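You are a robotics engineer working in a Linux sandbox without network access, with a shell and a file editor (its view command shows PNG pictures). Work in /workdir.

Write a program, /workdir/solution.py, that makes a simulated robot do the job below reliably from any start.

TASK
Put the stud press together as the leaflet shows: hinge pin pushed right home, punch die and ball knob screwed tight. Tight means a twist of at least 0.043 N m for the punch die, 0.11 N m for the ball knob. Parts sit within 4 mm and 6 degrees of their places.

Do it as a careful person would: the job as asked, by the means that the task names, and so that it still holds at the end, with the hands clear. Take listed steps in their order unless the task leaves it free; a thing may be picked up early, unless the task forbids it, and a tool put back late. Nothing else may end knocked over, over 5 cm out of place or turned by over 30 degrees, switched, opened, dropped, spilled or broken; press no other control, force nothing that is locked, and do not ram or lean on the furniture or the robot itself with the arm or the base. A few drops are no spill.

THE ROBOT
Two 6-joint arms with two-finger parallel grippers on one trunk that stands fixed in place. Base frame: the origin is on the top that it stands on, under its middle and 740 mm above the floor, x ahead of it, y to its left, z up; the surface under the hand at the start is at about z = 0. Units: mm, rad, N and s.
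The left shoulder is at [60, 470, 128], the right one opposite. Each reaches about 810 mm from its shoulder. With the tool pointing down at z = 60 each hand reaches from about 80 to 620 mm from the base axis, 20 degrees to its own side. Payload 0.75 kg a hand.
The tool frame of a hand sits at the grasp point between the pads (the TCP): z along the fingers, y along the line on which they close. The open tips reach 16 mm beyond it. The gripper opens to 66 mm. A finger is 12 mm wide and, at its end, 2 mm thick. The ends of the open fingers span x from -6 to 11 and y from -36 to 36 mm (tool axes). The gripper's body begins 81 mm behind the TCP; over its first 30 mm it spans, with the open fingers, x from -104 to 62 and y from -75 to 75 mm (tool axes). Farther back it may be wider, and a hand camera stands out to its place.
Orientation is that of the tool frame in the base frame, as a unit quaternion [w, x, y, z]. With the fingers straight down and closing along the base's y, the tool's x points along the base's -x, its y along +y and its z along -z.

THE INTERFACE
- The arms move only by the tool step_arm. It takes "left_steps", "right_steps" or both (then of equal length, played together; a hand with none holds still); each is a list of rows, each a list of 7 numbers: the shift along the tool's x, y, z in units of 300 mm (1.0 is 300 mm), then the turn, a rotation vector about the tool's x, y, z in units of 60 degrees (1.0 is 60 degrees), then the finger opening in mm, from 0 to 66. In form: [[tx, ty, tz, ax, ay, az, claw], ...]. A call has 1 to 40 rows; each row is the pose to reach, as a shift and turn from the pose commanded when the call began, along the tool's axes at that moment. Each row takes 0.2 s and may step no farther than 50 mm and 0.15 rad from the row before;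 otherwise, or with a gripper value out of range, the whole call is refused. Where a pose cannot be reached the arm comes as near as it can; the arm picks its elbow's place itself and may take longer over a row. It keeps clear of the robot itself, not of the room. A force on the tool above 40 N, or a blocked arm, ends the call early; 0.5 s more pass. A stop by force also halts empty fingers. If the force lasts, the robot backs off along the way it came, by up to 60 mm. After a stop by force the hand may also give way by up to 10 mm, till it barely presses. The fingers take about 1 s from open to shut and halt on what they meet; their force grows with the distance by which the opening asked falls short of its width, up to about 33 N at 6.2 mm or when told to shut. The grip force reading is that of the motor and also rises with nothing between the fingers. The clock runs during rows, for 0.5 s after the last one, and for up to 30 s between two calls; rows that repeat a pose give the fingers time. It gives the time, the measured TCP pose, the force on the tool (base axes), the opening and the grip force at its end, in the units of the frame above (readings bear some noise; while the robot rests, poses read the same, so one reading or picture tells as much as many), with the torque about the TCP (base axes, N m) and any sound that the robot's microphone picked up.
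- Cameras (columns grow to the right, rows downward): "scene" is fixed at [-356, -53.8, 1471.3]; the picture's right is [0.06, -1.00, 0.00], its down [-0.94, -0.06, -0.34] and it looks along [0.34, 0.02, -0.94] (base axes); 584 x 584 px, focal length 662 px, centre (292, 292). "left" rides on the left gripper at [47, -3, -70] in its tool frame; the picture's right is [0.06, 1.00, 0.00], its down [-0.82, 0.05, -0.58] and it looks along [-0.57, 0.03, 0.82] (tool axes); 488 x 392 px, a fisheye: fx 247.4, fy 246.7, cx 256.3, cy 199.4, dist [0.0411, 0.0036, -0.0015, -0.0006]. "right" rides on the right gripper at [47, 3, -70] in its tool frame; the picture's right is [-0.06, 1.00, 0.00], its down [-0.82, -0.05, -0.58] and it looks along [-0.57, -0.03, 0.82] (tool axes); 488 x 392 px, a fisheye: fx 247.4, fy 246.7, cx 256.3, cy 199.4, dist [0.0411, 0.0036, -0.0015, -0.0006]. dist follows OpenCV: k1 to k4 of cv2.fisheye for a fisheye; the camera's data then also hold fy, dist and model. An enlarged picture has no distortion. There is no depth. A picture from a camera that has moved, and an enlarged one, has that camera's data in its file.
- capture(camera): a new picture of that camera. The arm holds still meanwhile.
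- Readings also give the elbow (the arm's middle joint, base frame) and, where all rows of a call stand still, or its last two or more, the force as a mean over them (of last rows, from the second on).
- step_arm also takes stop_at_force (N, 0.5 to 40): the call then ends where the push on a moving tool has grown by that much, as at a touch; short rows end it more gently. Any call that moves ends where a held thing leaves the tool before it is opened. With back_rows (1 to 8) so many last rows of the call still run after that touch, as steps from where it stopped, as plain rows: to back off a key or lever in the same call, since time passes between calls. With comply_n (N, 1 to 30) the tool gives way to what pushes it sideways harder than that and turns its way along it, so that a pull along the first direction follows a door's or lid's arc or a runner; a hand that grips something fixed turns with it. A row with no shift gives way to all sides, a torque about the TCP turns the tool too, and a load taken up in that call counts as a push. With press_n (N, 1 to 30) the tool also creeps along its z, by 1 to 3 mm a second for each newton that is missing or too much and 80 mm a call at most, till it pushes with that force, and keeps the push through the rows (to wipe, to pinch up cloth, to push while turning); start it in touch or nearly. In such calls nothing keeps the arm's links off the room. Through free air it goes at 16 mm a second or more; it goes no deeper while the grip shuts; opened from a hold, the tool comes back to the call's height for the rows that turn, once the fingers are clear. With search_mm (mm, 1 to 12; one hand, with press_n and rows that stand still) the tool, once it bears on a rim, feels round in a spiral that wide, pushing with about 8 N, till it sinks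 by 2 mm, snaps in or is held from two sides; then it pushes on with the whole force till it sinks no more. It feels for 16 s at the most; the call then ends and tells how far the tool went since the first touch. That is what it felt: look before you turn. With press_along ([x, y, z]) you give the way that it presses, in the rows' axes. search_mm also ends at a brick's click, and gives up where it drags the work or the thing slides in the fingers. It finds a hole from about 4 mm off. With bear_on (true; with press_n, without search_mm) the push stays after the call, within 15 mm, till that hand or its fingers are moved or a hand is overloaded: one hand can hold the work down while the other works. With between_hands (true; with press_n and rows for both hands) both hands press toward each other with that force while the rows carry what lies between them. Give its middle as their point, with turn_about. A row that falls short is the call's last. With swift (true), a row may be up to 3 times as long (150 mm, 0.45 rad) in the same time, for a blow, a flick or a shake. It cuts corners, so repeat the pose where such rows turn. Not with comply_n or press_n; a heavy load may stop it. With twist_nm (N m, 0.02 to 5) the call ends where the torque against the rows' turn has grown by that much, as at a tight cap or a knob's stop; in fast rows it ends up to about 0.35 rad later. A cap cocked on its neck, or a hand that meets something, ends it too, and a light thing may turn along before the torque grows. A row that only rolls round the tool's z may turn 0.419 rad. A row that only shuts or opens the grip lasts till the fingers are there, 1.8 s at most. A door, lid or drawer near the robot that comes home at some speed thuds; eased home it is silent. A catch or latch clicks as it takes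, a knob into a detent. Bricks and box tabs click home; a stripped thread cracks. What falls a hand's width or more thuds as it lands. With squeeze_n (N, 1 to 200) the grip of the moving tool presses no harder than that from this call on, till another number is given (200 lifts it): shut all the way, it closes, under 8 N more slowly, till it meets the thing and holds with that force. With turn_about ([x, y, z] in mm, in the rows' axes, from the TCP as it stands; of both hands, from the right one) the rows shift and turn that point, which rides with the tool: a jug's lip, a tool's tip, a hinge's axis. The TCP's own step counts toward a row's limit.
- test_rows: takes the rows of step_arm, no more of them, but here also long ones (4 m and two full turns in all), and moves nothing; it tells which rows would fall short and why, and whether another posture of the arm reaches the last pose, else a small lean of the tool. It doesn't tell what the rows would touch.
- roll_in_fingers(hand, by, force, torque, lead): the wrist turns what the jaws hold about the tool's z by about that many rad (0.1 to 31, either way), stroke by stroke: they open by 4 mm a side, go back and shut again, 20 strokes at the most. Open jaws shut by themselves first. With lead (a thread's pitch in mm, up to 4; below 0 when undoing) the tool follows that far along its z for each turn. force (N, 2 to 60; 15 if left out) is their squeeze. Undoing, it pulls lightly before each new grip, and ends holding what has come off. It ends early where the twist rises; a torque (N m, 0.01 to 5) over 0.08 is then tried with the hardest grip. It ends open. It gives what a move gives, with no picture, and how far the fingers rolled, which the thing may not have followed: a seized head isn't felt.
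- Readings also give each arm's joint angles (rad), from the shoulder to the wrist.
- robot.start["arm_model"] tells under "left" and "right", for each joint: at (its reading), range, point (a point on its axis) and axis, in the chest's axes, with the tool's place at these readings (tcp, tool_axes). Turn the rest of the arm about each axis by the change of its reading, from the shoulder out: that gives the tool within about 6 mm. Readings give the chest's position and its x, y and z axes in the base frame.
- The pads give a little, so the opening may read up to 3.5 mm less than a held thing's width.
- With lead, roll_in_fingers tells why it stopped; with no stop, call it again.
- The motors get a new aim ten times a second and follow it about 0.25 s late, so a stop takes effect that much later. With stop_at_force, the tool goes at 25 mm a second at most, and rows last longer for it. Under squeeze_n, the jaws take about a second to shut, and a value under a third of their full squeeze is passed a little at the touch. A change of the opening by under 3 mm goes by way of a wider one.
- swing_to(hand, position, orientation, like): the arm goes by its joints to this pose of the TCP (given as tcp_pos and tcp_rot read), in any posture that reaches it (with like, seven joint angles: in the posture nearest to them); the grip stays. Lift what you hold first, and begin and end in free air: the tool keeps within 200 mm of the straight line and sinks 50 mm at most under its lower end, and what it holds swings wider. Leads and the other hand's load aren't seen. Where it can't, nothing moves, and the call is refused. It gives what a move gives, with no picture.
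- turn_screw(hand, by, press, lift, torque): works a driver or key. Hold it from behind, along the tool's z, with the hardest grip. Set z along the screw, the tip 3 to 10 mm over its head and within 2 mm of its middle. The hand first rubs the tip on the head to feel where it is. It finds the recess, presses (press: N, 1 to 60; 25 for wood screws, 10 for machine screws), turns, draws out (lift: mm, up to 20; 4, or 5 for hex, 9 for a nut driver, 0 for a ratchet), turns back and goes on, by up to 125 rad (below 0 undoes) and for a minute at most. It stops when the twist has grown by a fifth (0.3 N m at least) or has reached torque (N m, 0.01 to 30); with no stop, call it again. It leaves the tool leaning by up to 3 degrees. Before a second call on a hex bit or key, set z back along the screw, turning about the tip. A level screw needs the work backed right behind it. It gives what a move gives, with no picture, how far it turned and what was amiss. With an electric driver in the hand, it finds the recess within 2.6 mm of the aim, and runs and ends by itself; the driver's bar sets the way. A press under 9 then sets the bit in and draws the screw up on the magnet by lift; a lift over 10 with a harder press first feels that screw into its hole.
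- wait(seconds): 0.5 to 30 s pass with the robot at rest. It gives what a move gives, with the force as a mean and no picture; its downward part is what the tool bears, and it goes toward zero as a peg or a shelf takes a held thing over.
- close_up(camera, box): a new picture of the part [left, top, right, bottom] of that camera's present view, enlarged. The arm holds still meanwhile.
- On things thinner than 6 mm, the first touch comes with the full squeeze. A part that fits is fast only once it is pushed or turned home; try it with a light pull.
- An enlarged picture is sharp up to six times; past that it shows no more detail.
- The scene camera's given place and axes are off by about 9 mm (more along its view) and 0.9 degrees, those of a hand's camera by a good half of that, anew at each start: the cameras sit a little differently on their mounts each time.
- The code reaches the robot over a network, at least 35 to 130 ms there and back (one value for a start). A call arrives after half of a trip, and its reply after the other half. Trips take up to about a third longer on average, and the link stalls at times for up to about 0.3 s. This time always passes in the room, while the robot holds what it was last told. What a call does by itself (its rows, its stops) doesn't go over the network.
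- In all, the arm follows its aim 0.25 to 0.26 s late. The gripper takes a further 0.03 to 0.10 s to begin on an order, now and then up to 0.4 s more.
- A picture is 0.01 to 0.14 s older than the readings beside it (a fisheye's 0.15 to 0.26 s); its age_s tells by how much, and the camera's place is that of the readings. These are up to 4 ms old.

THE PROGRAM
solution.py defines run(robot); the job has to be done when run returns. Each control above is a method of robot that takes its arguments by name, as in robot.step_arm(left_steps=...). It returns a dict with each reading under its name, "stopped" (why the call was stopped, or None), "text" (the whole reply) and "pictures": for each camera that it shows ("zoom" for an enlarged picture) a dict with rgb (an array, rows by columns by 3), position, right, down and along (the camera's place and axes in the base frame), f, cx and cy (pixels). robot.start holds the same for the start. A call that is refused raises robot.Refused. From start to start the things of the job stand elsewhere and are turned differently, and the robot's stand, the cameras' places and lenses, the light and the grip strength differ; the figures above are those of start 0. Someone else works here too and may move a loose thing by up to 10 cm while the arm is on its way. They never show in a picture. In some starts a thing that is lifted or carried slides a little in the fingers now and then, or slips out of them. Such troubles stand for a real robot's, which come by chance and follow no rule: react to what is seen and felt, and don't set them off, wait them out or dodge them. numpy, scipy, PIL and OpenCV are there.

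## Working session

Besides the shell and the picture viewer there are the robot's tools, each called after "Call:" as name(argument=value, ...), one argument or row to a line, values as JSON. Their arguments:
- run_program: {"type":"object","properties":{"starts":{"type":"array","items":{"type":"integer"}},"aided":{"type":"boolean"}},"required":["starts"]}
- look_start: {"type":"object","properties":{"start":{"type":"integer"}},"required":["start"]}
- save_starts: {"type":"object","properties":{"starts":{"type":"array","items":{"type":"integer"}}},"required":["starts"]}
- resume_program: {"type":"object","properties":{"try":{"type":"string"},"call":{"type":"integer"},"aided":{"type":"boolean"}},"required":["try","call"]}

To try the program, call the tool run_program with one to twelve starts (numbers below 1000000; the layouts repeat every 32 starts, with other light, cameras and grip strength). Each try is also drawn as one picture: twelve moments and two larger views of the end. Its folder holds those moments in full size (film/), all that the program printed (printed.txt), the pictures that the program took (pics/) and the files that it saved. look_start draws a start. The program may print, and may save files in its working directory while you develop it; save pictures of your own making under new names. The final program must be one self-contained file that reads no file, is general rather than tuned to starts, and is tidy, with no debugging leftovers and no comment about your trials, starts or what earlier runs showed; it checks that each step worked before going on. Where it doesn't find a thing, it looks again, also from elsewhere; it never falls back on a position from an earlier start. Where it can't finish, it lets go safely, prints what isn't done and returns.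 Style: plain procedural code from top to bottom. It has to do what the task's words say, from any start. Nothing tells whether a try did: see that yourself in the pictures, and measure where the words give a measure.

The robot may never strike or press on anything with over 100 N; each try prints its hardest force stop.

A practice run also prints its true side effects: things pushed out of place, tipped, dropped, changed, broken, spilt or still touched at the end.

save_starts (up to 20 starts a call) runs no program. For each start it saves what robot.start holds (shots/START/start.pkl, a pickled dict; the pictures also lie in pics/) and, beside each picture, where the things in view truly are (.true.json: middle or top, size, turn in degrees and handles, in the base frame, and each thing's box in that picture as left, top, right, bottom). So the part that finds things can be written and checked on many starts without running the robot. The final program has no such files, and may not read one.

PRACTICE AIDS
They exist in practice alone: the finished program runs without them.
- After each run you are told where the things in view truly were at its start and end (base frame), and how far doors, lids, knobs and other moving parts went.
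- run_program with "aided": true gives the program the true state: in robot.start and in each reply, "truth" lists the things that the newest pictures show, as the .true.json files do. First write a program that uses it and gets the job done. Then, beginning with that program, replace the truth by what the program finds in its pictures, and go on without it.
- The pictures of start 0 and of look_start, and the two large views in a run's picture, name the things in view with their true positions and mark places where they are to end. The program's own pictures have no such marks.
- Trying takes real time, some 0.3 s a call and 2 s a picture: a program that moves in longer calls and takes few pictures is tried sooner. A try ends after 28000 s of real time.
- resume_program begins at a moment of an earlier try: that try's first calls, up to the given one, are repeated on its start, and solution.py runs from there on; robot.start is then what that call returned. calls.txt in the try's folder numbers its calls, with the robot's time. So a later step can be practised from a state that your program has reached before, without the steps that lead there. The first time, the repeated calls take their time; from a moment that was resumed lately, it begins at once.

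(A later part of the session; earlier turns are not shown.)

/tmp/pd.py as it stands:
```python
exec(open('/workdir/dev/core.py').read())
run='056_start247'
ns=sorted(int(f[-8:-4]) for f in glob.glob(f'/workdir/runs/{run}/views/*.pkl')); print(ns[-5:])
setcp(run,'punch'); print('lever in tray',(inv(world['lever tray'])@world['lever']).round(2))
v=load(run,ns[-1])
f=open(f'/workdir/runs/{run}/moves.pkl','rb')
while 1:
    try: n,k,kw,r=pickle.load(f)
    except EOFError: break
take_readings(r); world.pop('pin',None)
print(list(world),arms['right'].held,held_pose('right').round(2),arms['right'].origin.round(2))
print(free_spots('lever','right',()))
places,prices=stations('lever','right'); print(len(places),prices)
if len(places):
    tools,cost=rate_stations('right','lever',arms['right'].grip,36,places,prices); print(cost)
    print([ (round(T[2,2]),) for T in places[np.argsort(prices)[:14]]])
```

```bash
cd /workdir && cat src/b_arm.py src/f_motion.py
```

```text
# ---------------------------------------------------------------- the arms and their errors

SHOULDER = {"left": np.array([60.0, 470.0, 128.0]), "right": np.array([60.0, -470.0, 128.0])}
JOINT_SIGN = {"left": np.array([-1, 1, 1, -1, 1, -1.0]), "right": np.ones(6)}
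UPPER_ARM, FOREARM, HAND_LENGTH, CRANK = 305.9, 299.9, 199.8, 0.1961
JOINT_LOW = np.array([-2.4, -1.7, 0.55, -2.95, 0.2, -2.95])
JOINT_HIGH = np.array([2.4, 1.15, 2.95, 2.95, 2.12, 2.95])
STIFFNESS = np.array([65.0, 265.0, 227.0, 32.0, 55.0, 10.4])  # N m / rad

# From shoulder to TCP: (turns or slides, axis, joint, fixed value, how far off it may be).
CHAIN = [(0, 0, None, 0, 1.0), (0, 1, None, 0, 1.0), (0, 2, None, 0, 1.0),
         (1, 0, None, 0, 0.003), (1, 1, None, 0, 0.003), (1, 2, 0, 0, 0.03),
         (1, 0, None, 0, 0.002), (1, 1, 1, CRANK, 0.02), (0, 2, None, UPPER_ARM, 1.0),
         (1, 0, None, 0, 0.002), (1, 1, 2, -CRANK, 0.02), (0, 2, None, FOREARM, 1.0),
         (1, 2, 3, 0, 0.05), (1, 0, None, 0, 0.002), (1, 1, 4, 0, 0.04),
         (1, 0, None, 0, 0.002), (1, 2, 5, 0, 0.05), (0, 2, None, HAND_LENGTH, 0.3)]
JOINT_LINKS = [i for i, link in enumerate(CHAIN) if link[2] is not None]
MOUNT_DOUBT = [5.0] * 3 + [0.008] * 3
ARM_DOUBT = np.array([link[4] for link in CHAIN] + MOUNT_DOUBT)


def chain_pose(hand, q, errors):
    """The TCP at motor angles q, and its nudge for a unit of each error."""
    R, p = np.eye(3), SHOULDER[hand]
    axes, points = [], []
    for (turns, axis, joint, value, _), error in zip(CHAIN, errors):
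        value = value + error + (0 if joint is None else q[joint])
        axes.append(R[:, axis])
        points.append(p)
        if turns:
            R = R @ rotation(np.eye(3)[axis] * value)
        else:
            p = p + R[:, axis] * value
    axes = np.array(axes)
    turning = np.array([[link[0]] for link in CHAIN])
    moves = np.where(turning, np.cross(axes, p - np.array(points)), axes)
    return pose(R, p), np.hstack([moves, axes * turning]).T


def arm_points(hand, q):
    """Elbow, wrist and TCP pose of the ideal arm, for one posture or an array of them."""
    q = np.moveaxis(q, -1, 0)
    T = turn(EZ, q[0])
    elbow = SHOULDER[hand] + (T @ turn(EY, q[1] + CRANK))[..., :3, 2] * UPPER_ARM
    T = T @ turn(EY, q[1] + q[2])
    wrist = elbow + T[..., :3, 2] * FOREARM
    T = T @ turn(EZ, q[3]) @ turn(EY, q[4]) @ turn(EZ, q[5])
    return elbow, wrist, pose(T[..., :3, :3], wrist + T[..., :3, 2] * HAND_LENGTH)


def ideal_pose(hand, q):
    return arm_points(hand, q)[2]


def ideal_joints(hand, T):
    """The ideal arm's angles for T, with the elbow up; a straight arm where T is too far."""
    d = T[..., :3, 3] - HAND_LENGTH * T[..., :3, 2] - SHOULDER[hand]
    far = np.clip(norm(d), 30, UPPER_ARM + FOREARM - 0.01)
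    rise = np.arctan2(norm(d[..., :2]), d[..., 2])
    upper = rise - np.arccos((UPPER_ARM ** 2 + far ** 2 - FOREARM ** 2) / (2 * UPPER_ARM * far))
    fore = rise + np.arccos((FOREARM ** 2 + far ** 2 - UPPER_ARM ** 2) / (2 * FOREARM * far))
    M = turn(EY, -fore) @ turn(EZ, -azimuth(d)) @ T
    return np.stack([azimuth(d), upper - CRANK, fore - upper + CRANK,
                     np.arctan2(M[..., 1, 2], M[..., 0, 2]), np.arccos(np.clip(M[..., 2, 2], -1, 1)),
                     np.arctan2(M[..., 2, 1], -M[..., 2, 0])], -1)


def joint_room(hand, q):
    """How far each posture is from the ends of the joints' ranges and from above the shoulder."""
    wrist = arm_points(hand, q)[1] - SHOULDER[hand]
    out = np.sum(wrist * heading(q[..., 0]), -1)
    return np.minimum(np.minimum(q - JOINT_LOW, JOINT_HIGH - q).min(-1), (out - 110) / 300)


arms = {hand: SimpleNamespace(errors=np.zeros(len(ARM_DOUBT)), play=np.zeros(6), drag=np.full(6, 0.9),
                              opening=66.0, wide=0, held=None, way_out=None, greens=[]) for hand in HANDS}


def tool_pose(hand, q=None):
    """Where the TCP truly is, by what is known of the arm's errors."""
    return chain_pose(hand, arms[hand].q if q is None else q, arms[hand].errors)[0]


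def rough_joints(hand, T):
    """Motor angles for T, or an array of poses, to about a millimetre."""
    return ideal_joints(hand, T) - arms[hand].errors[JOINT_LINKS]


def exact_joints(hand, T):
    q = rough_joints(hand, T)
    for _ in range(2):
        reached, rates = chain_pose(hand, q, arms[hand].errors)
        q = q + np.clip(np.linalg.lstsq(rates[:, JOINT_LINKS], offset(reached, T), rcond=1e-6)[0], -0.1, 0.1)
    return q


def motor_angles(hand, reply):
    """The motor angles that agree best with the rounded readings of joints and TCP."""
    q = np.delete(reply[hand + "_joint angles"], 2) * JOINT_SIGN[hand]
    read = pose(Rotation.from_quat(np.roll(reply[hand + "_tcp_rot"], -1)).as_matrix(), reply[hand + "_tcp_pos"])
    reached, rates = chain_pose(hand, q, np.zeros(len(CHAIN)))
    weight = 1 / np.array([0.1] * 3 + [6e-4] * 3 + [3e-4] * 6)
    A, b = np.vstack([rates[:, JOINT_LINKS], np.eye(6)]), np.append(offset(reached, read), np.zeros(6))
    return q + np.linalg.lstsq(A * weight[:, None], b * weight, rcond=None)[0]


# ---------------------------------------------------------------- moving

class Setback(Exception):
    """A step did not work out."""


link = SimpleNamespace(robot=None, dice=np.random.default_rng(0))


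def take_readings(reply):
    for hand, arm in arms.items():
        arm.q = motor_angles(hand, reply)
        arm.goal = getattr(arm, "goal", arm.q)
        arm.gap, arm.squeeze = reply[hand + "_finger_gap"], reply[hand + "_finger_force"]
        arm.force, arm.torque = np.array(reply[hand + "_contact_force"]), np.array(reply[hand + "_torque"])
    return reply


def send(hand, rows, **options):
    """Moves one arm, and makes sure that both hands still have what they held."""
    reply, mover = take_readings(link.robot.step_arm(**{hand + "_steps": rows}, **options)), arms[hand]
    if reply["stopped"]:
        mover.goal, mover.play = mover.q, np.zeros(6)
    for side, arm in arms.items():
        told = side == hand and "left the tool" in (reply["stopped"] or "")
        if arm.held and (told or arm.gap < arm.width - 5):
            name, arm.held = arm.held, None
            mover.goal = mover.goal if reply["stopped"] else mover.q
            mislaid[name] = tool_pose(side) @ arm.grip
            raise Setback(f"the {name} slipped out of the {side} hand")
    return reply


def give(hand, q):
    """How far each joint sags under the arm's weight, and half the width of the band in which friction holds it."""
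    elbow, wrist, T = arm_points(hand, q)
    fore, tool = unit(wrist - elbow), T[:3, 2]
    wrist_loads = -np.cross([fore, unit(np.cross(fore, tool)), tool], 6.4 * tool - 1.6 * T[:3, 0])[:, 2]
    elbow, wrist, tip = (np.array([elbow, wrist, T[:3, 3]]) - SHOULDER[hand]) @ heading(q[0]) / 1000
    upper, lower = 0.7 * elbow + 1.2 * wrist + 0.5 * tip, 1.2 * wrist + 0.5 * tip - 1.7 * elbow
    sag = np.array([0, 24 * upper, 20 * lower, *wrist_loads])
    band = np.array([5.0, 3.0 + 10 * abs(upper), 4.8 + 6 * abs(lower), 3.0, 2.6, 5.0])
    return sag / 1000, band * arms[hand].drag / 1000


def motor_aim(hand, q, play):
    """What the motors must be told, to stand at q with their friction taken up by so much."""
    sag, band = give(hand, q)
    return q - sag + play * band


def rows_between(start, poses, opening):
    steps = inv(start) @ poses
    return np.column_stack([steps[:, :3, 3] / 300, rotvec(steps) / (60 * DEG), [opening] * len(steps)]).tolist()


def drive(hand, path, opening=None, rest=0, lean=False, **options):
    """Leads the motors through the postures of `path`, one a row, making up for each joint's sag and friction.

    The path counts from where the arm stands; with `lean`, from where it was last sent,
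    so that a push on something stays on.
    """
    arm = arms[hand]
    arm.opening = float(np.clip(arm.opening if opening is None else opening, 0, 66))
    if not lean:
        arm.play = np.clip(arm.play + 0.6 * (arm.goal - arm.q) / give(hand, arm.q)[1], -1, 1)
        arm.goal = arm.q
    aims, play, path = [motor_aim(hand, arm.goal, arm.play)], arm.play, list(path) or [arm.goal if lean else arm.q]
    for q in path + path[-1:] * rest:
        play, arm.goal = np.clip(play + (q - arm.goal) / 5e-4, -1, 1), q
        aim = motor_aim(hand, q, play)
        step = offset(ideal_pose(hand, aims[-1]), ideal_pose(hand, aim))
        aims += list(np.linspace(aims[-1], aim, int(max(norm(step[:3]) / 46, norm(step[3:]) / 0.138)) + 2)[1:])
    arm.play, arm.swing, poses = play, play - arm.play, ideal_pose(hand, np.array(aims))
    for first in range(0, len(poses) - 1, 40):
        reply = send(hand, rows_between(poses[first], poses[first + 1:first + 41], arm.opening), **options)
        if reply["stopped"]:
            break
    return reply


def relax(hand):
    """Takes the strain off the arm without moving it: each motor aims at the middle of its friction."""
    arm = arms[hand]
    poses = ideal_pose(hand, np.linspace(motor_aim(hand, arm.goal, arm.play), motor_aim(hand, arm.q, 0), 3))
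    arm.goal, arm.play = arm.q, np.zeros(6)
    send(hand, rows_between(poses[0], poses[1:], arm.opening))


def pushing(hand, T, force, point):
    """The posture to aim at, so that the soft arm has its tool at T and pushes with this force (N) at this point."""
    q = exact_joints(hand, T)
    rates = carry(point - T[:3, 3]) @ chain_pose(hand, q, arms[hand].errors)[1][:, JOINT_LINKS]
    return q + force @ rates[:3] / 1000 / STIFFNESS


def load_of(hand):
    return (arms[hand].held, arms[hand].grip) if arms[hand].held else None


def paced(hand, corners, solids):
    """Rows along straight lines in joint space that start and end gently and pass the solids slowly."""
    fine = np.vstack([corners[:1]] + [np.linspace(a, b, 41)[1:] for a, b in zip(corners, corners[1:])])
    poses = ideal_pose(hand, fine)
    steps = offset(poses[:-1], poses[1:])
    cost = np.max([norm(steps[:, :3]) / 38, norm(steps[:, 3:]) / 0.115, np.abs(np.diff(fine, axis=0)).max(1) / 0.17], 0)
    cost *= 1 + 2 * ramp(clearance(hand, fine[1:], solids, load=load_of(hand)), 30, 12)
    done = np.append(0, np.cumsum(cost + 1e-9))
    count = int(done[-1] + 2.2)
    speed = np.minimum(np.minimum(np.arange(count) + 1, count - np.arange(count)) / 2.5, 1)
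    marks = np.cumsum(speed) / speed.sum() * done[-1]
    return np.stack([np.interp(marks, done, column) for column in fine.T], 1)


def side_step(hand, q):
    """A random posture near q, mostly higher up or drawn back."""
    dice, T = link.dice, ideal_pose(hand, q)
    kind, size = dice.integers(5), dice.uniform(0.3, 1.5)
    if kind == 0:
        return ideal_joints(hand, moved(back(T, 50 * size), z=dice.uniform(0, 30)))
    if kind == 1:
        return ideal_joints(hand, moved(T, *size * dice.normal((0, 0, 60), 30)))
    if kind == 2:
        return q + size * dice.normal((0, -0.15, 0, 0, 0, 0), 0.04)
    if kind == 3:
        return q + size * dice.normal((0, -0.1, 0, 0, 0, 0), (0.12, 0.12, 0.15, 0.3, 0.3, 0.5))
    return q + (dice.uniform(JOINT_LOW, JOINT_HIGH) - q) * 0.3 * size


def find_route(hand, start, end, solids):
    """Corners of a way through joint space that keeps clear of the solids, or None."""
    room = min(joint_room(hand, start), 0) - 0.03
    ends = clearance(hand, [start, end], solids, load=load_of(hand))
    scale, margin = np.array([600, 600, 500, 220, 220, 110]), 22

    def free(a, b):
        q = np.linspace(a, b, int(norm((b - a) * scale) / 16) + 2)
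        need = [gap - 2 + 0.004 * margin * np.maximum(norm((q - tip) * scale) - 25, 0) for gap, tip in zip(ends, (start, end))]
        need = np.minimum(np.minimum(*need), margin)
        return np.all(joint_room(hand, q) > room) and all(
            np.all(clearance(hand, q[part], solids, load=load_of(hand)) > need[part])
            for part in (slice(None, None, -4), slice(None)))

    if free(start, end):
        return [start, end]
    trees = [[[start]], [[end]]]
    for count in range(900):
        margin = 22 - count / 75
        grown, facing = trees[count % 2], trees[1 - count % 2]
        base = grown[link.dice.integers(len(grown))]
        q = side_step(hand, base[-1])
        if free(base[-1], q):
            grown.append(base + [q])
            for branch in sorted(facing, key=lambda way: norm((way[-1] - q) * scale))[:2]:
                if free(q, branch[-1]):
                    route = grown[-1] + branch[::-1]
                    route = route[::-1] if count % 2 else route
                    for i in range(len(route) - 2, 0, -1):
                        if free(route[i - 1], route[i + 1]):
                            del route[i]
                    return route
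    return None


def go_to_best(hand, poses, cost, skip=(), opening=None, rest=0):
    """Travels through free air to the cheapest pose that there is a way to, and tells which it was."""
    solids = surroundings(hand, skip)
    arms[hand].opening = arms[hand].opening if opening is None else opening
    for i in np.argsort(cost)[:5]:
        route = np.isfinite(cost[i]) and find_route(hand, arms[hand].q, exact_joints(hand, poses[i]), solids)
        if route:
            reply = drive(hand, paced(hand, np.array(route), solids), rest=rest)
            if reply["stopped"]:
                raise Setback(f"the {hand} arm was stopped on its way: {reply['stopped']}")
            return i
    raise Setback(f"the {hand} arm has no free way")


def travel(hand, target, **options):
    go_to_best(hand, [target], [0], **options)


def line(hand, start, end, step, pivot=np.eye(4)):
    """Postures in which a point of the tool goes straight from one pose to another."""
    a, b = start @ pivot, end @ pivot
    d = offset(a, b)
    count = int(max(norm(d[:3]) / step, norm(d[3:]) / min(0.1, step / 150))) + 1
    return [exact_joints(hand, between(a, b, (k + 1) / count) @ inv(pivot)) for k in range(count)]


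def slide(hand, target, step=10.0, lean=False, pivot=np.eye(4), **options):
    """Goes straight to a pose, by so many mm a row."""
    start = tool_pose(hand, arms[hand].goal if lean else None)
    return drive(hand, line(hand, start, target, step, pivot), lean=lean, **options)


def settle(hand, target, within=0.8, tries=6, weights=(1, 1, 1), pivot=np.eye(4)):
    """Corrects the arm until a point of the tool rests at the target, leaving alone the joints that are right.

    From how far a joint falls short where it turns back, its friction is learnt.
    """
    arm = arms[hand]
    aim = exact_joints(hand, target)
    for left in range(tries, -1, -1):
        reached, rates = chain_pose(hand, arm.q, arm.errors)
        miss = offset(reached @ pivot, target @ pivot)
        there = norm(miss[:3] * weights) < within and norm(miss[3:]) < 0.012 * max(within, 1)
        if there or not left:
            return there
        if norm(miss[:3]) > 6 or norm(miss[3:]) > 0.025 * max(within, 1):
            slide(hand, target, 4, pivot=pivot)
            continue
        rates = carry(reached[:3, :3] @ pivot[:3, 3]) @ rates[:, JOINT_LINKS] * np.append(weights, [60] * 3)[:, None]
        moving = np.abs(aim - arm.q) * norm(rates.T) > np.array([2.0, 2.0, 1.6, 0, 0, 0]) * within
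        step = np.zeros(6)
        step[moving] = np.linalg.lstsq(rates[:, moving], rates @ (aim - arm.q), rcond=0.05)[0]
        step[np.abs(step) * norm(rates.T) < 0.3 * within] = 0
        drive(hand, np.linspace(arm.q, arm.q + np.clip(step, -0.06, 0.06), 3)[1:])
        short = np.clip((arm.goal - arm.q) / give(hand, arm.q)[1], -1, 1)
        arm.drag = np.clip(arm.drag * (1 + 0.12 * arm.swing * short), 0.5, 1.4)


def set_fingers(hand, opening, lean=False, **options):
    return drive(hand, [], opening, rest=2, lean=lean, **options)


def roll(hand, angle, step=0.4, **options):
    """Turns the wrist alone, by so many rad a row."""
    arm, count = arms[hand], min(int(abs(angle) / step) + 1, 40)
    rows = [[0, 0, 0, 0, 0, angle * (k + 1) / count / (60 * DEG), arm.opening] for k in range(count)]
    reply = send(hand, rows, **options)
    if not reply["stopped"]:
        arm.goal, arm.play[5] = arm.goal + angle * np.eye(6)[5], 0
    return reply


def moved(T, x=0.0, y=0.0, z=0.0):
    """T shifted along the base's axes."""
    return shift(x, y, z) @ T


def back(T, distance):
    """T drawn back along its own z."""
    return T @ shift(0, 0, -distance)


def posture_cost(hand, q):
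    """Grows toward the ends of the joints' ranges, a straight wrist and a stretched arm."""
    room = joint_room(hand, q)
    cost = 12 * ramp(room, 0.35, 0) ** 2 + 6 * ramp(q[..., 4], 0.7, 0.2) + 4 * ramp(q[..., 2], 1.2, 0.5)
    return np.where(room > 0, cost + 0.4 * np.abs(q[..., 3]) + 0.2 * np.abs(q[..., 5]), np.inf)


def rate_poses(hand, poses, solids, opening=None, load=None, want=15.0, need=2.0):
    """The cost of each row of poses that the arm has to pass in turn; infinite where it cannot."""
    q = rough_joints(hand, poses)
    cost = posture_cost(hand, q).max(1)
    cost[np.abs(np.diff(q, axis=1)).max((1, 2), initial=0) > 1.5] = np.inf
    cost[back(poses, HAND_LENGTH)[..., 2, 3].min(1) < 70] = np.inf
    gap = np.full(len(q), 30.0)
    for k in range(q.shape[1]):
        i = np.flatnonzero(np.isfinite(cost) & (gap > need))
        if len(i):
            gap[i] = np.minimum(gap[i], clearance(hand, q[i, k], solids, opening, load))
    return np.where(gap > need, cost + 20 * ramp(gap, want, need) ** 2, np.inf)


def circle(hand, tool, axis, radius):
    """Leads the tool once round a small circle about the axis, and back to its middle."""
    spokes = (aimed(axis, (0.3, 0.5, 0.7)) @ SPINS[::3])[:, :3, 0]
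    path = [exact_joints(hand, moved(tool, *radius * spoke)) for spoke in [*spokes, spokes[0], np.zeros(3)]]
    drive(hand, path, lean=True)


def park(hand):
    side = np.sign(SHOULDER[hand][1])
    spot_ = aimed(-EZ, -heading(-0.5 * side), (270, 360 * side, 300))
    if norm((spot_ - tool_pose(hand))[:3, 3]) > 25:
        travel(hand, spot_)


def park_both():
    for hand in HANDS:
        park(hand)


def nearer_hand(point):
    return min(HANDS, key=lambda hand: norm(SHOULDER[hand] - point))
```

```bash
cd /workdir && cat src/e_things.py; cat dev/core.py; python3 /tmp/pd.py
```

```text
# ---------------------------------------------------------------- the things and the room

# The frame's axes: x to its front, y to its left, z up the ram's axis from the table.
SIDEWAYS = aimed(-EY, EX)
ANVIL_TOP, HEAD_BOTTOM, HEAD_TOP = 35.1, 99.9, 149.7
HINGE = np.array([-53.6, 0.0, 198.3])
FRAME_MIDDLE = shift(-35, 0, 0)
CHEEK = [(-38, 148), arc(HINGE[0], HINGE[2], 12.9, 3, 177, 15), (-69.4, 148)]
FRAME = [prism([arc(37, 34, 18, 0, 90, 15), arc(-107, 34, 18, 90, 180, 15), arc(-107, -34, 18, 180, 270, 15),
                arc(37, -34, 18, 270, 360, 15)], 1.8, 15.4, bevel=2),
         prism([(-119.2, 12), (-48.9, 12), (-72, 35.8), (-74, 43.8), arc(-58, 92.1, 16, 180, 100, 20), (-16.3, 114),
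                (-16.3, 149.4), arc(-81, 119.4, 30, 90, 175, 17)], -15.1, 15.1, SIDEWAYS, 1),
         rod(18.8, HEAD_BOTTOM, HEAD_TOP, bevel=0.6),
         prism(CHEEK, 5.4, 15.3, SIDEWAYS, 0.5), prism(CHEEK, -15.3, -5.4, SIDEWAYS, 0.5)]
FRAME_OUTLINE = shape(FRAME, 4, tint=blue)
FRAME_HOLES = [(5.4, shift(0, 0, ANVIL_TOP)), (8.4, shift(0, 0, HEAD_TOP)), (8.4, aimed(-EZ, EX, HEAD_BOTTOM * EZ))]
FRAME_HOLES += [(4.1, aimed(side * EY, EX, HINGE + side * 15.3 * EY)) for side in (-1, 1)]

# A round part's z is its axis, with the end that is low or goes in first at 0; the knob's 0 is its middle.
# Its `colours` each reach up to a height on that axis.
# The lever's origin is its eye; its x points to the bend and its y to the side to which it bends.
STUD = aimed(heading(30 * DEG), EZ, (186.3, 62.7, 0))
LEVER = [arc(0, 0, 10.1, 90, 270, 15), (80.8, -10), (189.8, 56.6), (182.8, 68.8), (75.1, 10)]


def tray(x, y):
    """The floor and the rim of a tray with these half sizes."""
    rims = [((-x, -y), (4.5 - x, y)), ((x - 4.5, -y), (x, y)), ((-x, -y), (x, 4.5 - y)), ((-x, y - 4.5), (x, y))]
    return [block((-x, -y, 0), (x, y, 6))] + [block((*a, 0), (*b, 11)) for a, b in rims]


MODELS = {
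    "frame": shape(FRAME + [rod(17.8, 15, ANVIL_TOP)], 2.5, FRAME_HOLES, inner=True),
    "cup": shape([rod(5, 0, 18, bevel=1.2), rod(11, 15, 28.8, bevel=0.8)], 1.5, inner=True, colours=[(brass, 99)]),
    "spring": shape([rod(11.1, 0, 30, bevel=1.2)], 1.5, [(8.8, shift(0, 0, 28.8)), (8.8, aimed(-EZ, EX, 1.2 * EZ))],
                    colours=[(grey, 99)]),
    "ram": shape([rod(8, 0, 88.5, bevel=0.8), rod(13.6, 87.7, 95.8, bevel=0.6)], 2, inner=True, colours=[(grey, 99)]),
    "punch": shape([rod(2.95, 1.2, 10, bevel=0.3), rod(2.1, 0.5, 2), rod(7.55, 9, 28.2, bevel=0.2), rod(5.8, 20, 30.2)], 1.2,
                   inner=True, colours=[(brass, 99)]),
    "pin": shape([rod(3.9, 0, 41, bevel=2), rod(7.85, 38.6, 56.2, bevel=0.6)], 1.5, inner=True,
                 colours=[(shiny, 38), (dark, 99)]),
    "knob": shape([rod(16.6, -16.6, 16.6, bevel=16.59), rod(13, -10, 10), rod(8, -14, 14)], 1.5,
                  [(4.4, aimed(-EZ, EX, -14.4 * EZ))], ball=(16.6, 14.4), colours=[(red, 99)]),
    "lever": shape([prism(LEVER, -5, 5), rod(3.85, -1, 12, STUD, 1, 30)], 1.5,
                   [(4.2, shift(0, 0, 5)), (4.2, aimed(-EZ, EX, -5 * EZ))], inner=True, colours=[(grey, 99)]),
    "die tray": shape(tray(112.5, 80) + [block((-40, -60, 6), (80, 60, 46)), block((-95, -20, 6), (-65, 20, 14)),
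                                        rod(7.5, 46, 58, shift(-15, -35, 0), 0.8)], 5,
                      [(8.4, shift(55, 35, 46)), (4.4, shift(55, -35, 46)), (7.9, shift(-80, 0, 14))], inner=True),
    "lever tray": shape(tray(140, 95) + [block((x - 5, -62, 6), (x + 5, 62, 18)) for x in (-50, 80)]
                        + [rod(3, 6, 18, shift(-92, 55, 0))], 6, inner=True),
    "leaflet": shape([prism([(0, 0), (193, 0), (147, 267), (140, 267)], -210, 210, SIDEWAYS)], 5,
                     tint=white),
}

TABLE = [block((-900, -1200, -300), (1200, 1200, 0))]
ROOM = [block((-900, 600, 0), (1200, 1200, 1500)), block((660, -1200, 0), (1200, 1200, 1500)),
        rod(48, 0, 130), rod(38, 0, 1500), block((-120, -34, 0), (0, 34, 1500))]
ROOM += [rod(radius, 0, height, standing(*SHOULDER[hand][:2])) for hand in HANDS
         for radius, height in ((112, 25), (70, 170))]

# Until they are found, these things count as filling all the room that they may take.
UNSEEN = {"frame": [block((40, -150, 0), (350, 170, 215))], "die tray": [block((-100, 0, 0), (350, 420, 105))],
          "lever tray": [block((-100, -400, 0), (350, 0, 45))],
          "leaflet": [prism([(285, 0), (600, 0), (600, 270), (430, 270)], -360, 360, SIDEWAYS)]}

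# Where each part belongs, in the frame's axes and in the leaflet's order. The lever rests on the ram.
LEVER_PLACE = shift(*HINGE) @ SIDEWAYS @ turn(EZ, -1.1 * DEG)
PLACES = {"cup": shift(0, 0, ANVIL_TOP - 15), "spring": shift(0, 0, HEAD_TOP), "ram": shift(0, 0, 92),
          "punch": aimed(-EZ, EX, 100.5 * EZ), "lever": LEVER_PLACE, "pin": aimed(EY, EX, HINGE - 23.3 * EY),
          "knob": LEVER_PLACE @ STUD @ shift(0, 0, 15)}

# The lever has play in its hinge, and may stand aside by so much.
SWAYS = turn(EY, np.array([0, -1.5, 1.5, -3, 3]) * DEG)

# The poses of the things that are known, the last poses of those that have gone, and the parts on the frame.
world, mislaid, mounted = {}, {}, []


def note_frame(T):
    """Notes the frame's pose, and with it those of the parts on it."""
    world.update({name: T @ PLACES[name] for name in mounted}, frame=T)


def place_of(name):
    """Where a part belongs. The knob's place swings with the lever."""
    if name == "knob" and "lever" in mounted:
        return world["lever"] @ inv(LEVER_PLACE) @ PLACES[name]
    return world["frame"] @ PLACES[name]


def forget(name):
    """Notes that a thing is no longer where it was."""
    if name in world:
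        mislaid[name] = world.pop(name)
    if name in mounted:
        mounted.remove(name)


def obstacles(skip=(), unseen=True):
    """The solids of the room and of the things on the table."""
    solids = ROOM + TABLE * ("table" not in skip)
    solids += [solid for name in UNSEEN if unseen and name not in world for solid in UNSEEN[name]]
    return solids + [solid for name, T in world.items() if name not in skip for solid in placed(MODELS[name]["solids"], T)]


# How far the middle of the fingers lies beside the TCP.
PAD_X = 2.5

# The hand's body as tapered rods in the tool's axes: two ends and two radii each.
BODY = [((-8, -62, -80), (-8, 62, -80), 15, 15), ((8, -62, -80), (8, 62, -80), 15, 15),
        ((0, -42, -108), (0, 42, -108), 27, 27), ((0, 0, -125), (0, 0, -200), 36, 42),
        ((25, 0, -89), (51, 0, -87), 7, 14), ((-42, 0, -128), (-84, 0, -122), 18, 31)]


def hand_balls(opening):
    """Balls that fill the hand, in the tool's axes: middle and radius."""
    fingers = [((PAD_X + 3.8 * x, side * (opening / 2 + 1.2), 14), (PAD_X + 17 * x, side * (opening / 2 + 17), -55), 2, 10)
               for side in (-1, 1) for x in (-1, 0, 1)]
    balls = []
    for a, b, ra, rb in BODY + fingers:
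        count = int(norm(np.subtract(a, b)) / (0.6 * (ra + rb))) + 2
        balls.append(np.linspace((*a, ra), (*b, rb), count))
    return np.vstack(balls)


def finger_solids(gap):
    """The two fingers, a little enlarged, in the tool's axes."""
    return [block((-6.5 - 0.28 * up, gap / 2 - 0.5, 17 - up), (6.5 + 0.28 * up, gap / 2 + 3 + 0.4 * up, 25 - up), T)
            for up in (8, 16, 24, 32, 40, 48, 56, 64, 72, 80) for T in standing(PAD_X, 0, 0, np.array([0, np.pi]))]


def limb_solid(a, b, radius):
    T = aimed(np.subtract(b, a), (0.3, 0.5, 0.7), a)
    return rod(radius, -0.85 * radius, norm(np.subtract(b, a)) + 0.85 * radius, T, 0.3 * radius)


def arm_solids(hand, skip=(), q=None):
    """The arm with what it holds, where it stands or in the posture q."""
    arm = arms[hand]
    elbow, wrist, _ = arm_points(hand, (arm.q if q is None else q) + arm.errors[JOINT_LINKS])
    solids = [limb_solid(a, b, (ra + 2 * rb) / 3) for a, b, ra, rb in BODY] + finger_solids(arm.gap)
    if arm.held and arm.held not in skip:
        solids += placed(MODELS[arm.held]["solids"], arm.grip)
    return placed(solids, tool_pose(hand, q)) + [limb_solid(SHOULDER[hand], elbow, 42), limb_solid(elbow, wrist, 42)]


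def other(hand):
    return HANDS[1 - HANDS.index(hand)]


def surroundings(hand, skip=()):
    return obstacles(skip) + ([] if other(hand) in skip else arm_solids(other(hand), skip))


def clearance(hand, q, solids, opening=None, load=None):
    """How far the arm keeps from the solids in each posture, up to 30 mm.

    `load` is the name of a held thing and its pose in the tool's axes.
    """
    elbow, wrist, T = arm_points(hand, np.atleast_2d(q) + arms[hand].errors[JOINT_LINKS])
    balls = hand_balls(arms[hand].opening if opening is None else opening)
    if load:
        rim = MODELS[load[0]]["edges"][:, :3]
        balls = np.vstack([balls, np.pad(apply(load[1], rim[::len(rim) // 60 + 1]), ((0, 0), (0, 1)))])
    share = np.linspace(0, 1, 8)[:, None]
    links = [elbow[:, None] + (wrist - elbow)[:, None] * share,
             elbow[:, None] + (SHOULDER[hand] - elbow)[:, None] * share[1:4]]
    points = np.concatenate([apply(T, balls[:, :3])] + links, 1)
    radii = np.append(balls[:, 3], [42.0] * 11)
    gaps = np.zeros(points.shape[:2])
    for group, far in ((radii <= 10, 40), (radii > 10, 72)):
        gaps[:, group] = distance_to(solids, points[:, group].reshape(-1, 3), far).reshape(len(T), -1)
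    return np.minimum((gaps - radii).min(1), 30)
import glob,pickle,sys,time,os,json
for _f in sorted(glob.glob('/workdir/src/[a-z]_*.py')): exec(compile(open(_f).read(),_f,'exec'))
exec(open('/workdir/dev/tools.py').read())
def load(run,n=None,state=True):
    if n is None: return [load(run,int(f[-8:-4]),False) for f in sorted(glob.glob(f'/workdir/runs/{run}/views/*.pkl'))]
    v=pickle.load(open(f'/workdir/runs/{run}/views/{n:04d}.pkl','rb')); v['raw']=v['rgb']; v['rgb']=balanced(v['rgb'],list(v['arms'][v['hand']].get('greens',[])))
    if state: setstate(v)
    return v
def setstate(v):
    for h in HANDS: vars(arms[h]).update(v['arms'][h])
    world.clear(); world.update(v['world'])
def setcp(run,tag):
    d=pickle.load(open(f'/workdir/runs/{run}/cp_{tag}.pkl','rb'))
    for h in HANDS: vars(arms[h]).update(d['arms'][h])
    world.clear(); world.update(d['world']); vars(survey).update(d['survey']); mounted[:]=d.get('mounted',[])
    if 'job' in globals(): vars(job).update(d['job'])
    if int(run[:3])<=15:
        for g in survey.sightings: g['pose']=g['pose']@shift(0,0,-1.8)
        adjust()
    return d
def tframe(v): t=v['truth']['frame']; return standing(*t['centre'][:2],0,(t['yaw']-90)*DEG)@inv(FRAME_MIDDLE)
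def label(im,t): cv2.putText(im,str(t),(4,16),0,0.55,(0,255,255),2); return im
def logged(run):
    V={v['n']:v for v in load(run)}; out={}
    for l in open(f'/workdir/runs/{run}/log.txt'):
        w=l.split()
        if len(w)>3 and w[3]=='sweep': out.setdefault(w[2],[]).append(V[int(w[0][1:])])
        if len(w)>3 and w[2]=='close': out.setdefault(w[3],[]).append(V[int(w[0][1:])])
    return out
def pic(v,sc=1,t=''): return label(cv2.resize(np.clip(v['rgb'],0,255).astype(np.uint8)[...,::-1].copy(),None,fx=sc,fy=sc,interpolation=cv2.INTER_AREA),t)
[802, 830, 844, 846, 851]
lever in tray [[ -1.    -0.    -0.   104.74]
 [  0.    -1.     0.    24.65]
 [ -0.     0.     1.    24.2 ]
 [  0.     0.     0.     1.  ]]
['leaflet', 'die tray', 'knob', 'cup', 'spring', 'ram', 'punch', 'lever tray', 'frame'] lever [[  0.71   0.01  -0.71 166.22]
 [ -0.71  -0.02  -0.71  10.7 ]
 [ -0.02   1.    -0.   251.1 ]
 [  0.     0.     0.     1.  ]] [[  0.88  -0.48  -0.04 171.08]
 [ -0.47  -0.88   0.05 -62.58]
 [ -0.06  -0.03  -1.    26.12]
 [  0.     0.     0.     1.  ]]
(array([[375., 395.,   0.]]), array([65.3]))
16 [109.59 109.59 109.59 109.59 109.59 109.59 109.59 109.59 109.59 109.59 109.59 109.59 109.59 109.59 109.59 109.59]
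[inf inf inf inf inf inf inf inf inf inf inf inf inf inf inf inf]
[(1,), (1,), (1,), (1,), (1,), (1,), (1,), (1,), (-1,), (-1,), (-1,), (-1,), (-1,), (-1,)]
```

```bash
cd /workdir && ls runs | awk -F_ '{print $1}' | sort -u | tr '\n' ' '; cat dev/build.py; ls dev; grep -n "gauge" dev/*.py | head -20; grep -n "gauge\|work_pin\|Setback\|SETBACK" runs/056_start247/log.txt | tail -50
```

```text
002 003 004 005 006 007 008 009 010 011 012 013 014 015 016 017 018 019 020 021 022 023 024 025 026 027 028 029 030 031 032 033 034 035 036 037 038 039 040 041 042 043 044 045 046 047 048 049 050 051 052 053 054 055 056 import glob,sys
s=''.join(open(f).read() for f in sorted(glob.glob('/workdir/src/[a-z]_*.py')))
if len(sys.argv)>1: s+=''.join(open(f'/workdir/dev/{n}.py').read() for n in ['tools','harness']+sys.argv[1:])
compile(s,'solution.py','exec'); open('/workdir/solution.py','w').write(s); print(len(s.split('\n')),'lines')
all.py
build.py
chaos.py
core.py
ed.py
ends.sh
harness.py
last.sh
lib0.py
mc.py
mont.py
mv.py
names.py
old
pins.pkl
pintrial.py
plot.py
regauge.py
res.py
rolls.py
sh.sh
shares.py
stat.py
stiff.py
strokes.py
tools.py
tv.py
vw.py
dev/harness.py:104:traced('gauge',lambda r,h,*a,**k:held(h))
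dev/regauge.py:9:        m=re.search(r' gauge (\w+) aside',l) or re.search(r'SETBACK the (\w+) cannot be made',l)
dev/regauge.py:19:    try: gauge(hand,V)
dev/stat.py:9:        elif s.startswith('gauge') and cur is not None: cur+=1
79:[111 313s]   gauge cup aside 4.9 gap 22.6 tilt 3.4 lag [0.2 1.8 1. ] fingers 20.6
86:[117 318s]   gauge cup aside 0.6 gap 19.1 tilt 0.7 lag [-0.1  0.2  0.2] fingers 20.6
113:[148 372s]  gauge spring aside 2.8 gap 19.5 tilt 0.1 lag [-0.   1.9  1.2] fingers 22.4
120:[155 378s]  gauge spring aside 1.1 gap 6.3 tilt 0.4 lag [ 0.5 -0.1 -0.2] fingers 22.4
145:[189 436s]   gauge ram aside 3.2 gap 104.2 tilt 1.0 lag [-2.5 -0.1  2.1] fingers 25.8
153:[196 444s]   gauge ram aside 3.2 gap 92.6 tilt 0.5 lag [-0.6  0.8  0.1] fingers 25.8
163:[207 456s]   gauge ram aside 0.5 gap 63.6 tilt 0.1 lag [-0.2 -0.3  0.3] fingers 25.8
189:[244 526s]    gauge punch aside 1.1 gap -123.7 tilt 0.2 lag [-0.7 -0.2  0.7] fingers 13.4
204:[270 573s]  gauge punch aside 3.9 gap 16.2 tilt 2.1 lag [-1.1 -0.2  0.6] fingers 13.2
211:[277 579s]  gauge punch aside 0.6 gap 11.1 tilt 4.2 lag [-0.7 -0.5 -1. ] fingers 13.2
218:[283 585s]  gauge punch aside 1.2 gap 14.0 tilt 0.1 lag [0.1 0.1 0.2] fingers 13.2
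248:[365 759s]   !!! SETBACK there is nothing to turn between the fingers whole>fit_punch>screw_home>_sb
311:[510 1156s]   gauge lever aside 2.0 gap 25.4 tilt 2.6 lag [-0.  -0.5  2.8] fingers 18.6
318:[529 1182s]  !!! SETBACK the pin slipped out of the left hand whole>fit_lever>watch_lever>go_and_see>go_to_best>drive>send>_sb
353:[584 1297s]   gauge lever aside 5.4 gap 23.5 tilt 2.2 lag [ 0.3 -0.4  0.8] fingers 18.4
359:[593 1306s]   gauge lever aside 1.3 gap 30.0 tilt 2.8 lag [-3.3  0.  -0.8] fingers 18.6
368:[610 1334s]  gauge lever aside 4.3 gap -1.3 tilt 3.9 lag [-1.1 -0.  -0.7] fingers 18.6
372:[614 1337s]  gauge lever aside 1.4 gap -0.8 tilt 2.2 lag [ 0.1 -0.3  0.5] fingers 18.4
378:[622 1354s]   gauge pin aside 5.2 gap 53.5 tilt 1.9 lag [-1.4 -0.4 -1.8] fingers 14.6
383:[628 1360s]   gauge pin aside 3.3 gap 41.7 tilt 3.1 lag [-0.8  0.7 -1.8] fingers 14.6
389:[634 1366s]   gauge pin aside 3.8 gap 41.9 tilt 1.4 lag [-1.6  0.5 -2.8] fingers 14.6
395:[642 1375s]   gauge pin aside 3.8 gap 42.0 tilt 0.8 lag [-0.7  0.  -0.7] fingers 14.6
401:[648 1380s]   gauge pin aside 4.3 gap 43.2 tilt 3.3 lag [0.1 0.  0.4] fingers 14.6
406:[654 1386s]   gauge pin aside 4.7 gap 43.8 tilt 3.4 lag [-0.4  0.2 -0.5] fingers 14.6
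414:[665 1399s]   gauge pin aside 7.1 gap 42.5 tilt 3.0 lag [1.  0.1 0.3] fingers 14.6
420:[667 1401s]   gauge pin aside 26.3 gap 29.2 tilt 21.6 lag [-0.2 -0.3  0.3] fingers 14.6
425:[669 1405s]   gauge pin aside 16.2 gap 41.4 tilt 14.8 lag [-0.4 -0.3 -0.1] fingers 14.6
430:[681 1426s]  work_pin_in pin aside 8.4 gap 17.2 tilt 1.8 lag [ 1.2 -0.   1.4] fingers 14.6
431:[682 1433s]  work_pin_in pin aside 8.4 gap 3.6 tilt 1.6 lag [1.  0.4 0.7] fingers 14.6
479:[734 1620s]  !!! SETBACK the lever does not sit right whole>fit_lever>confirm>_sb
558:[846 1887s]   gauge lever aside 3.4 gap 24.0 tilt 2.0 lag [-0.3  0.8  2.8] fingers 18.4
565:[856 1906s]  !!! SETBACK the pin slipped out of the left hand whole>fit_lever>watch_lever>go_and_see>go_to_best>drive>send>_sb
568:[859 1914s]   !!! SETBACK the right arm has no free way whole>clear_hands>put_down>go_to_best>_sb
571:[860 1915s]   !!! SETBACK the right arm has no free way whole>clear_hands>put_down>go_to_best>_sb
574:[861 1916s]   !!! SETBACK the right arm has no free way whole>clear_hands>put_down>go_to_best>_sb
577:[862 1918s]   !!! SETBACK the right arm has no free way whole>clear_hands>put_down>go_to_best>_sb
580:[863 1919s]   !!! SETBACK the right arm has no free way whole>clear_hands>put_down>go_to_best>_sb
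583:[864 1921s]   !!! SETBACK the right arm has no free way whole>clear_hands>put_down>go_to_best>_sb
586:[865 1922s]   !!! SETBACK the right arm has no free way whole>clear_hands>put_down>go_to_best>_sb
589:[866 1924s]   !!! SETBACK the right arm has no free way whole>clear_hands>put_down>go_to_best>_sb
```

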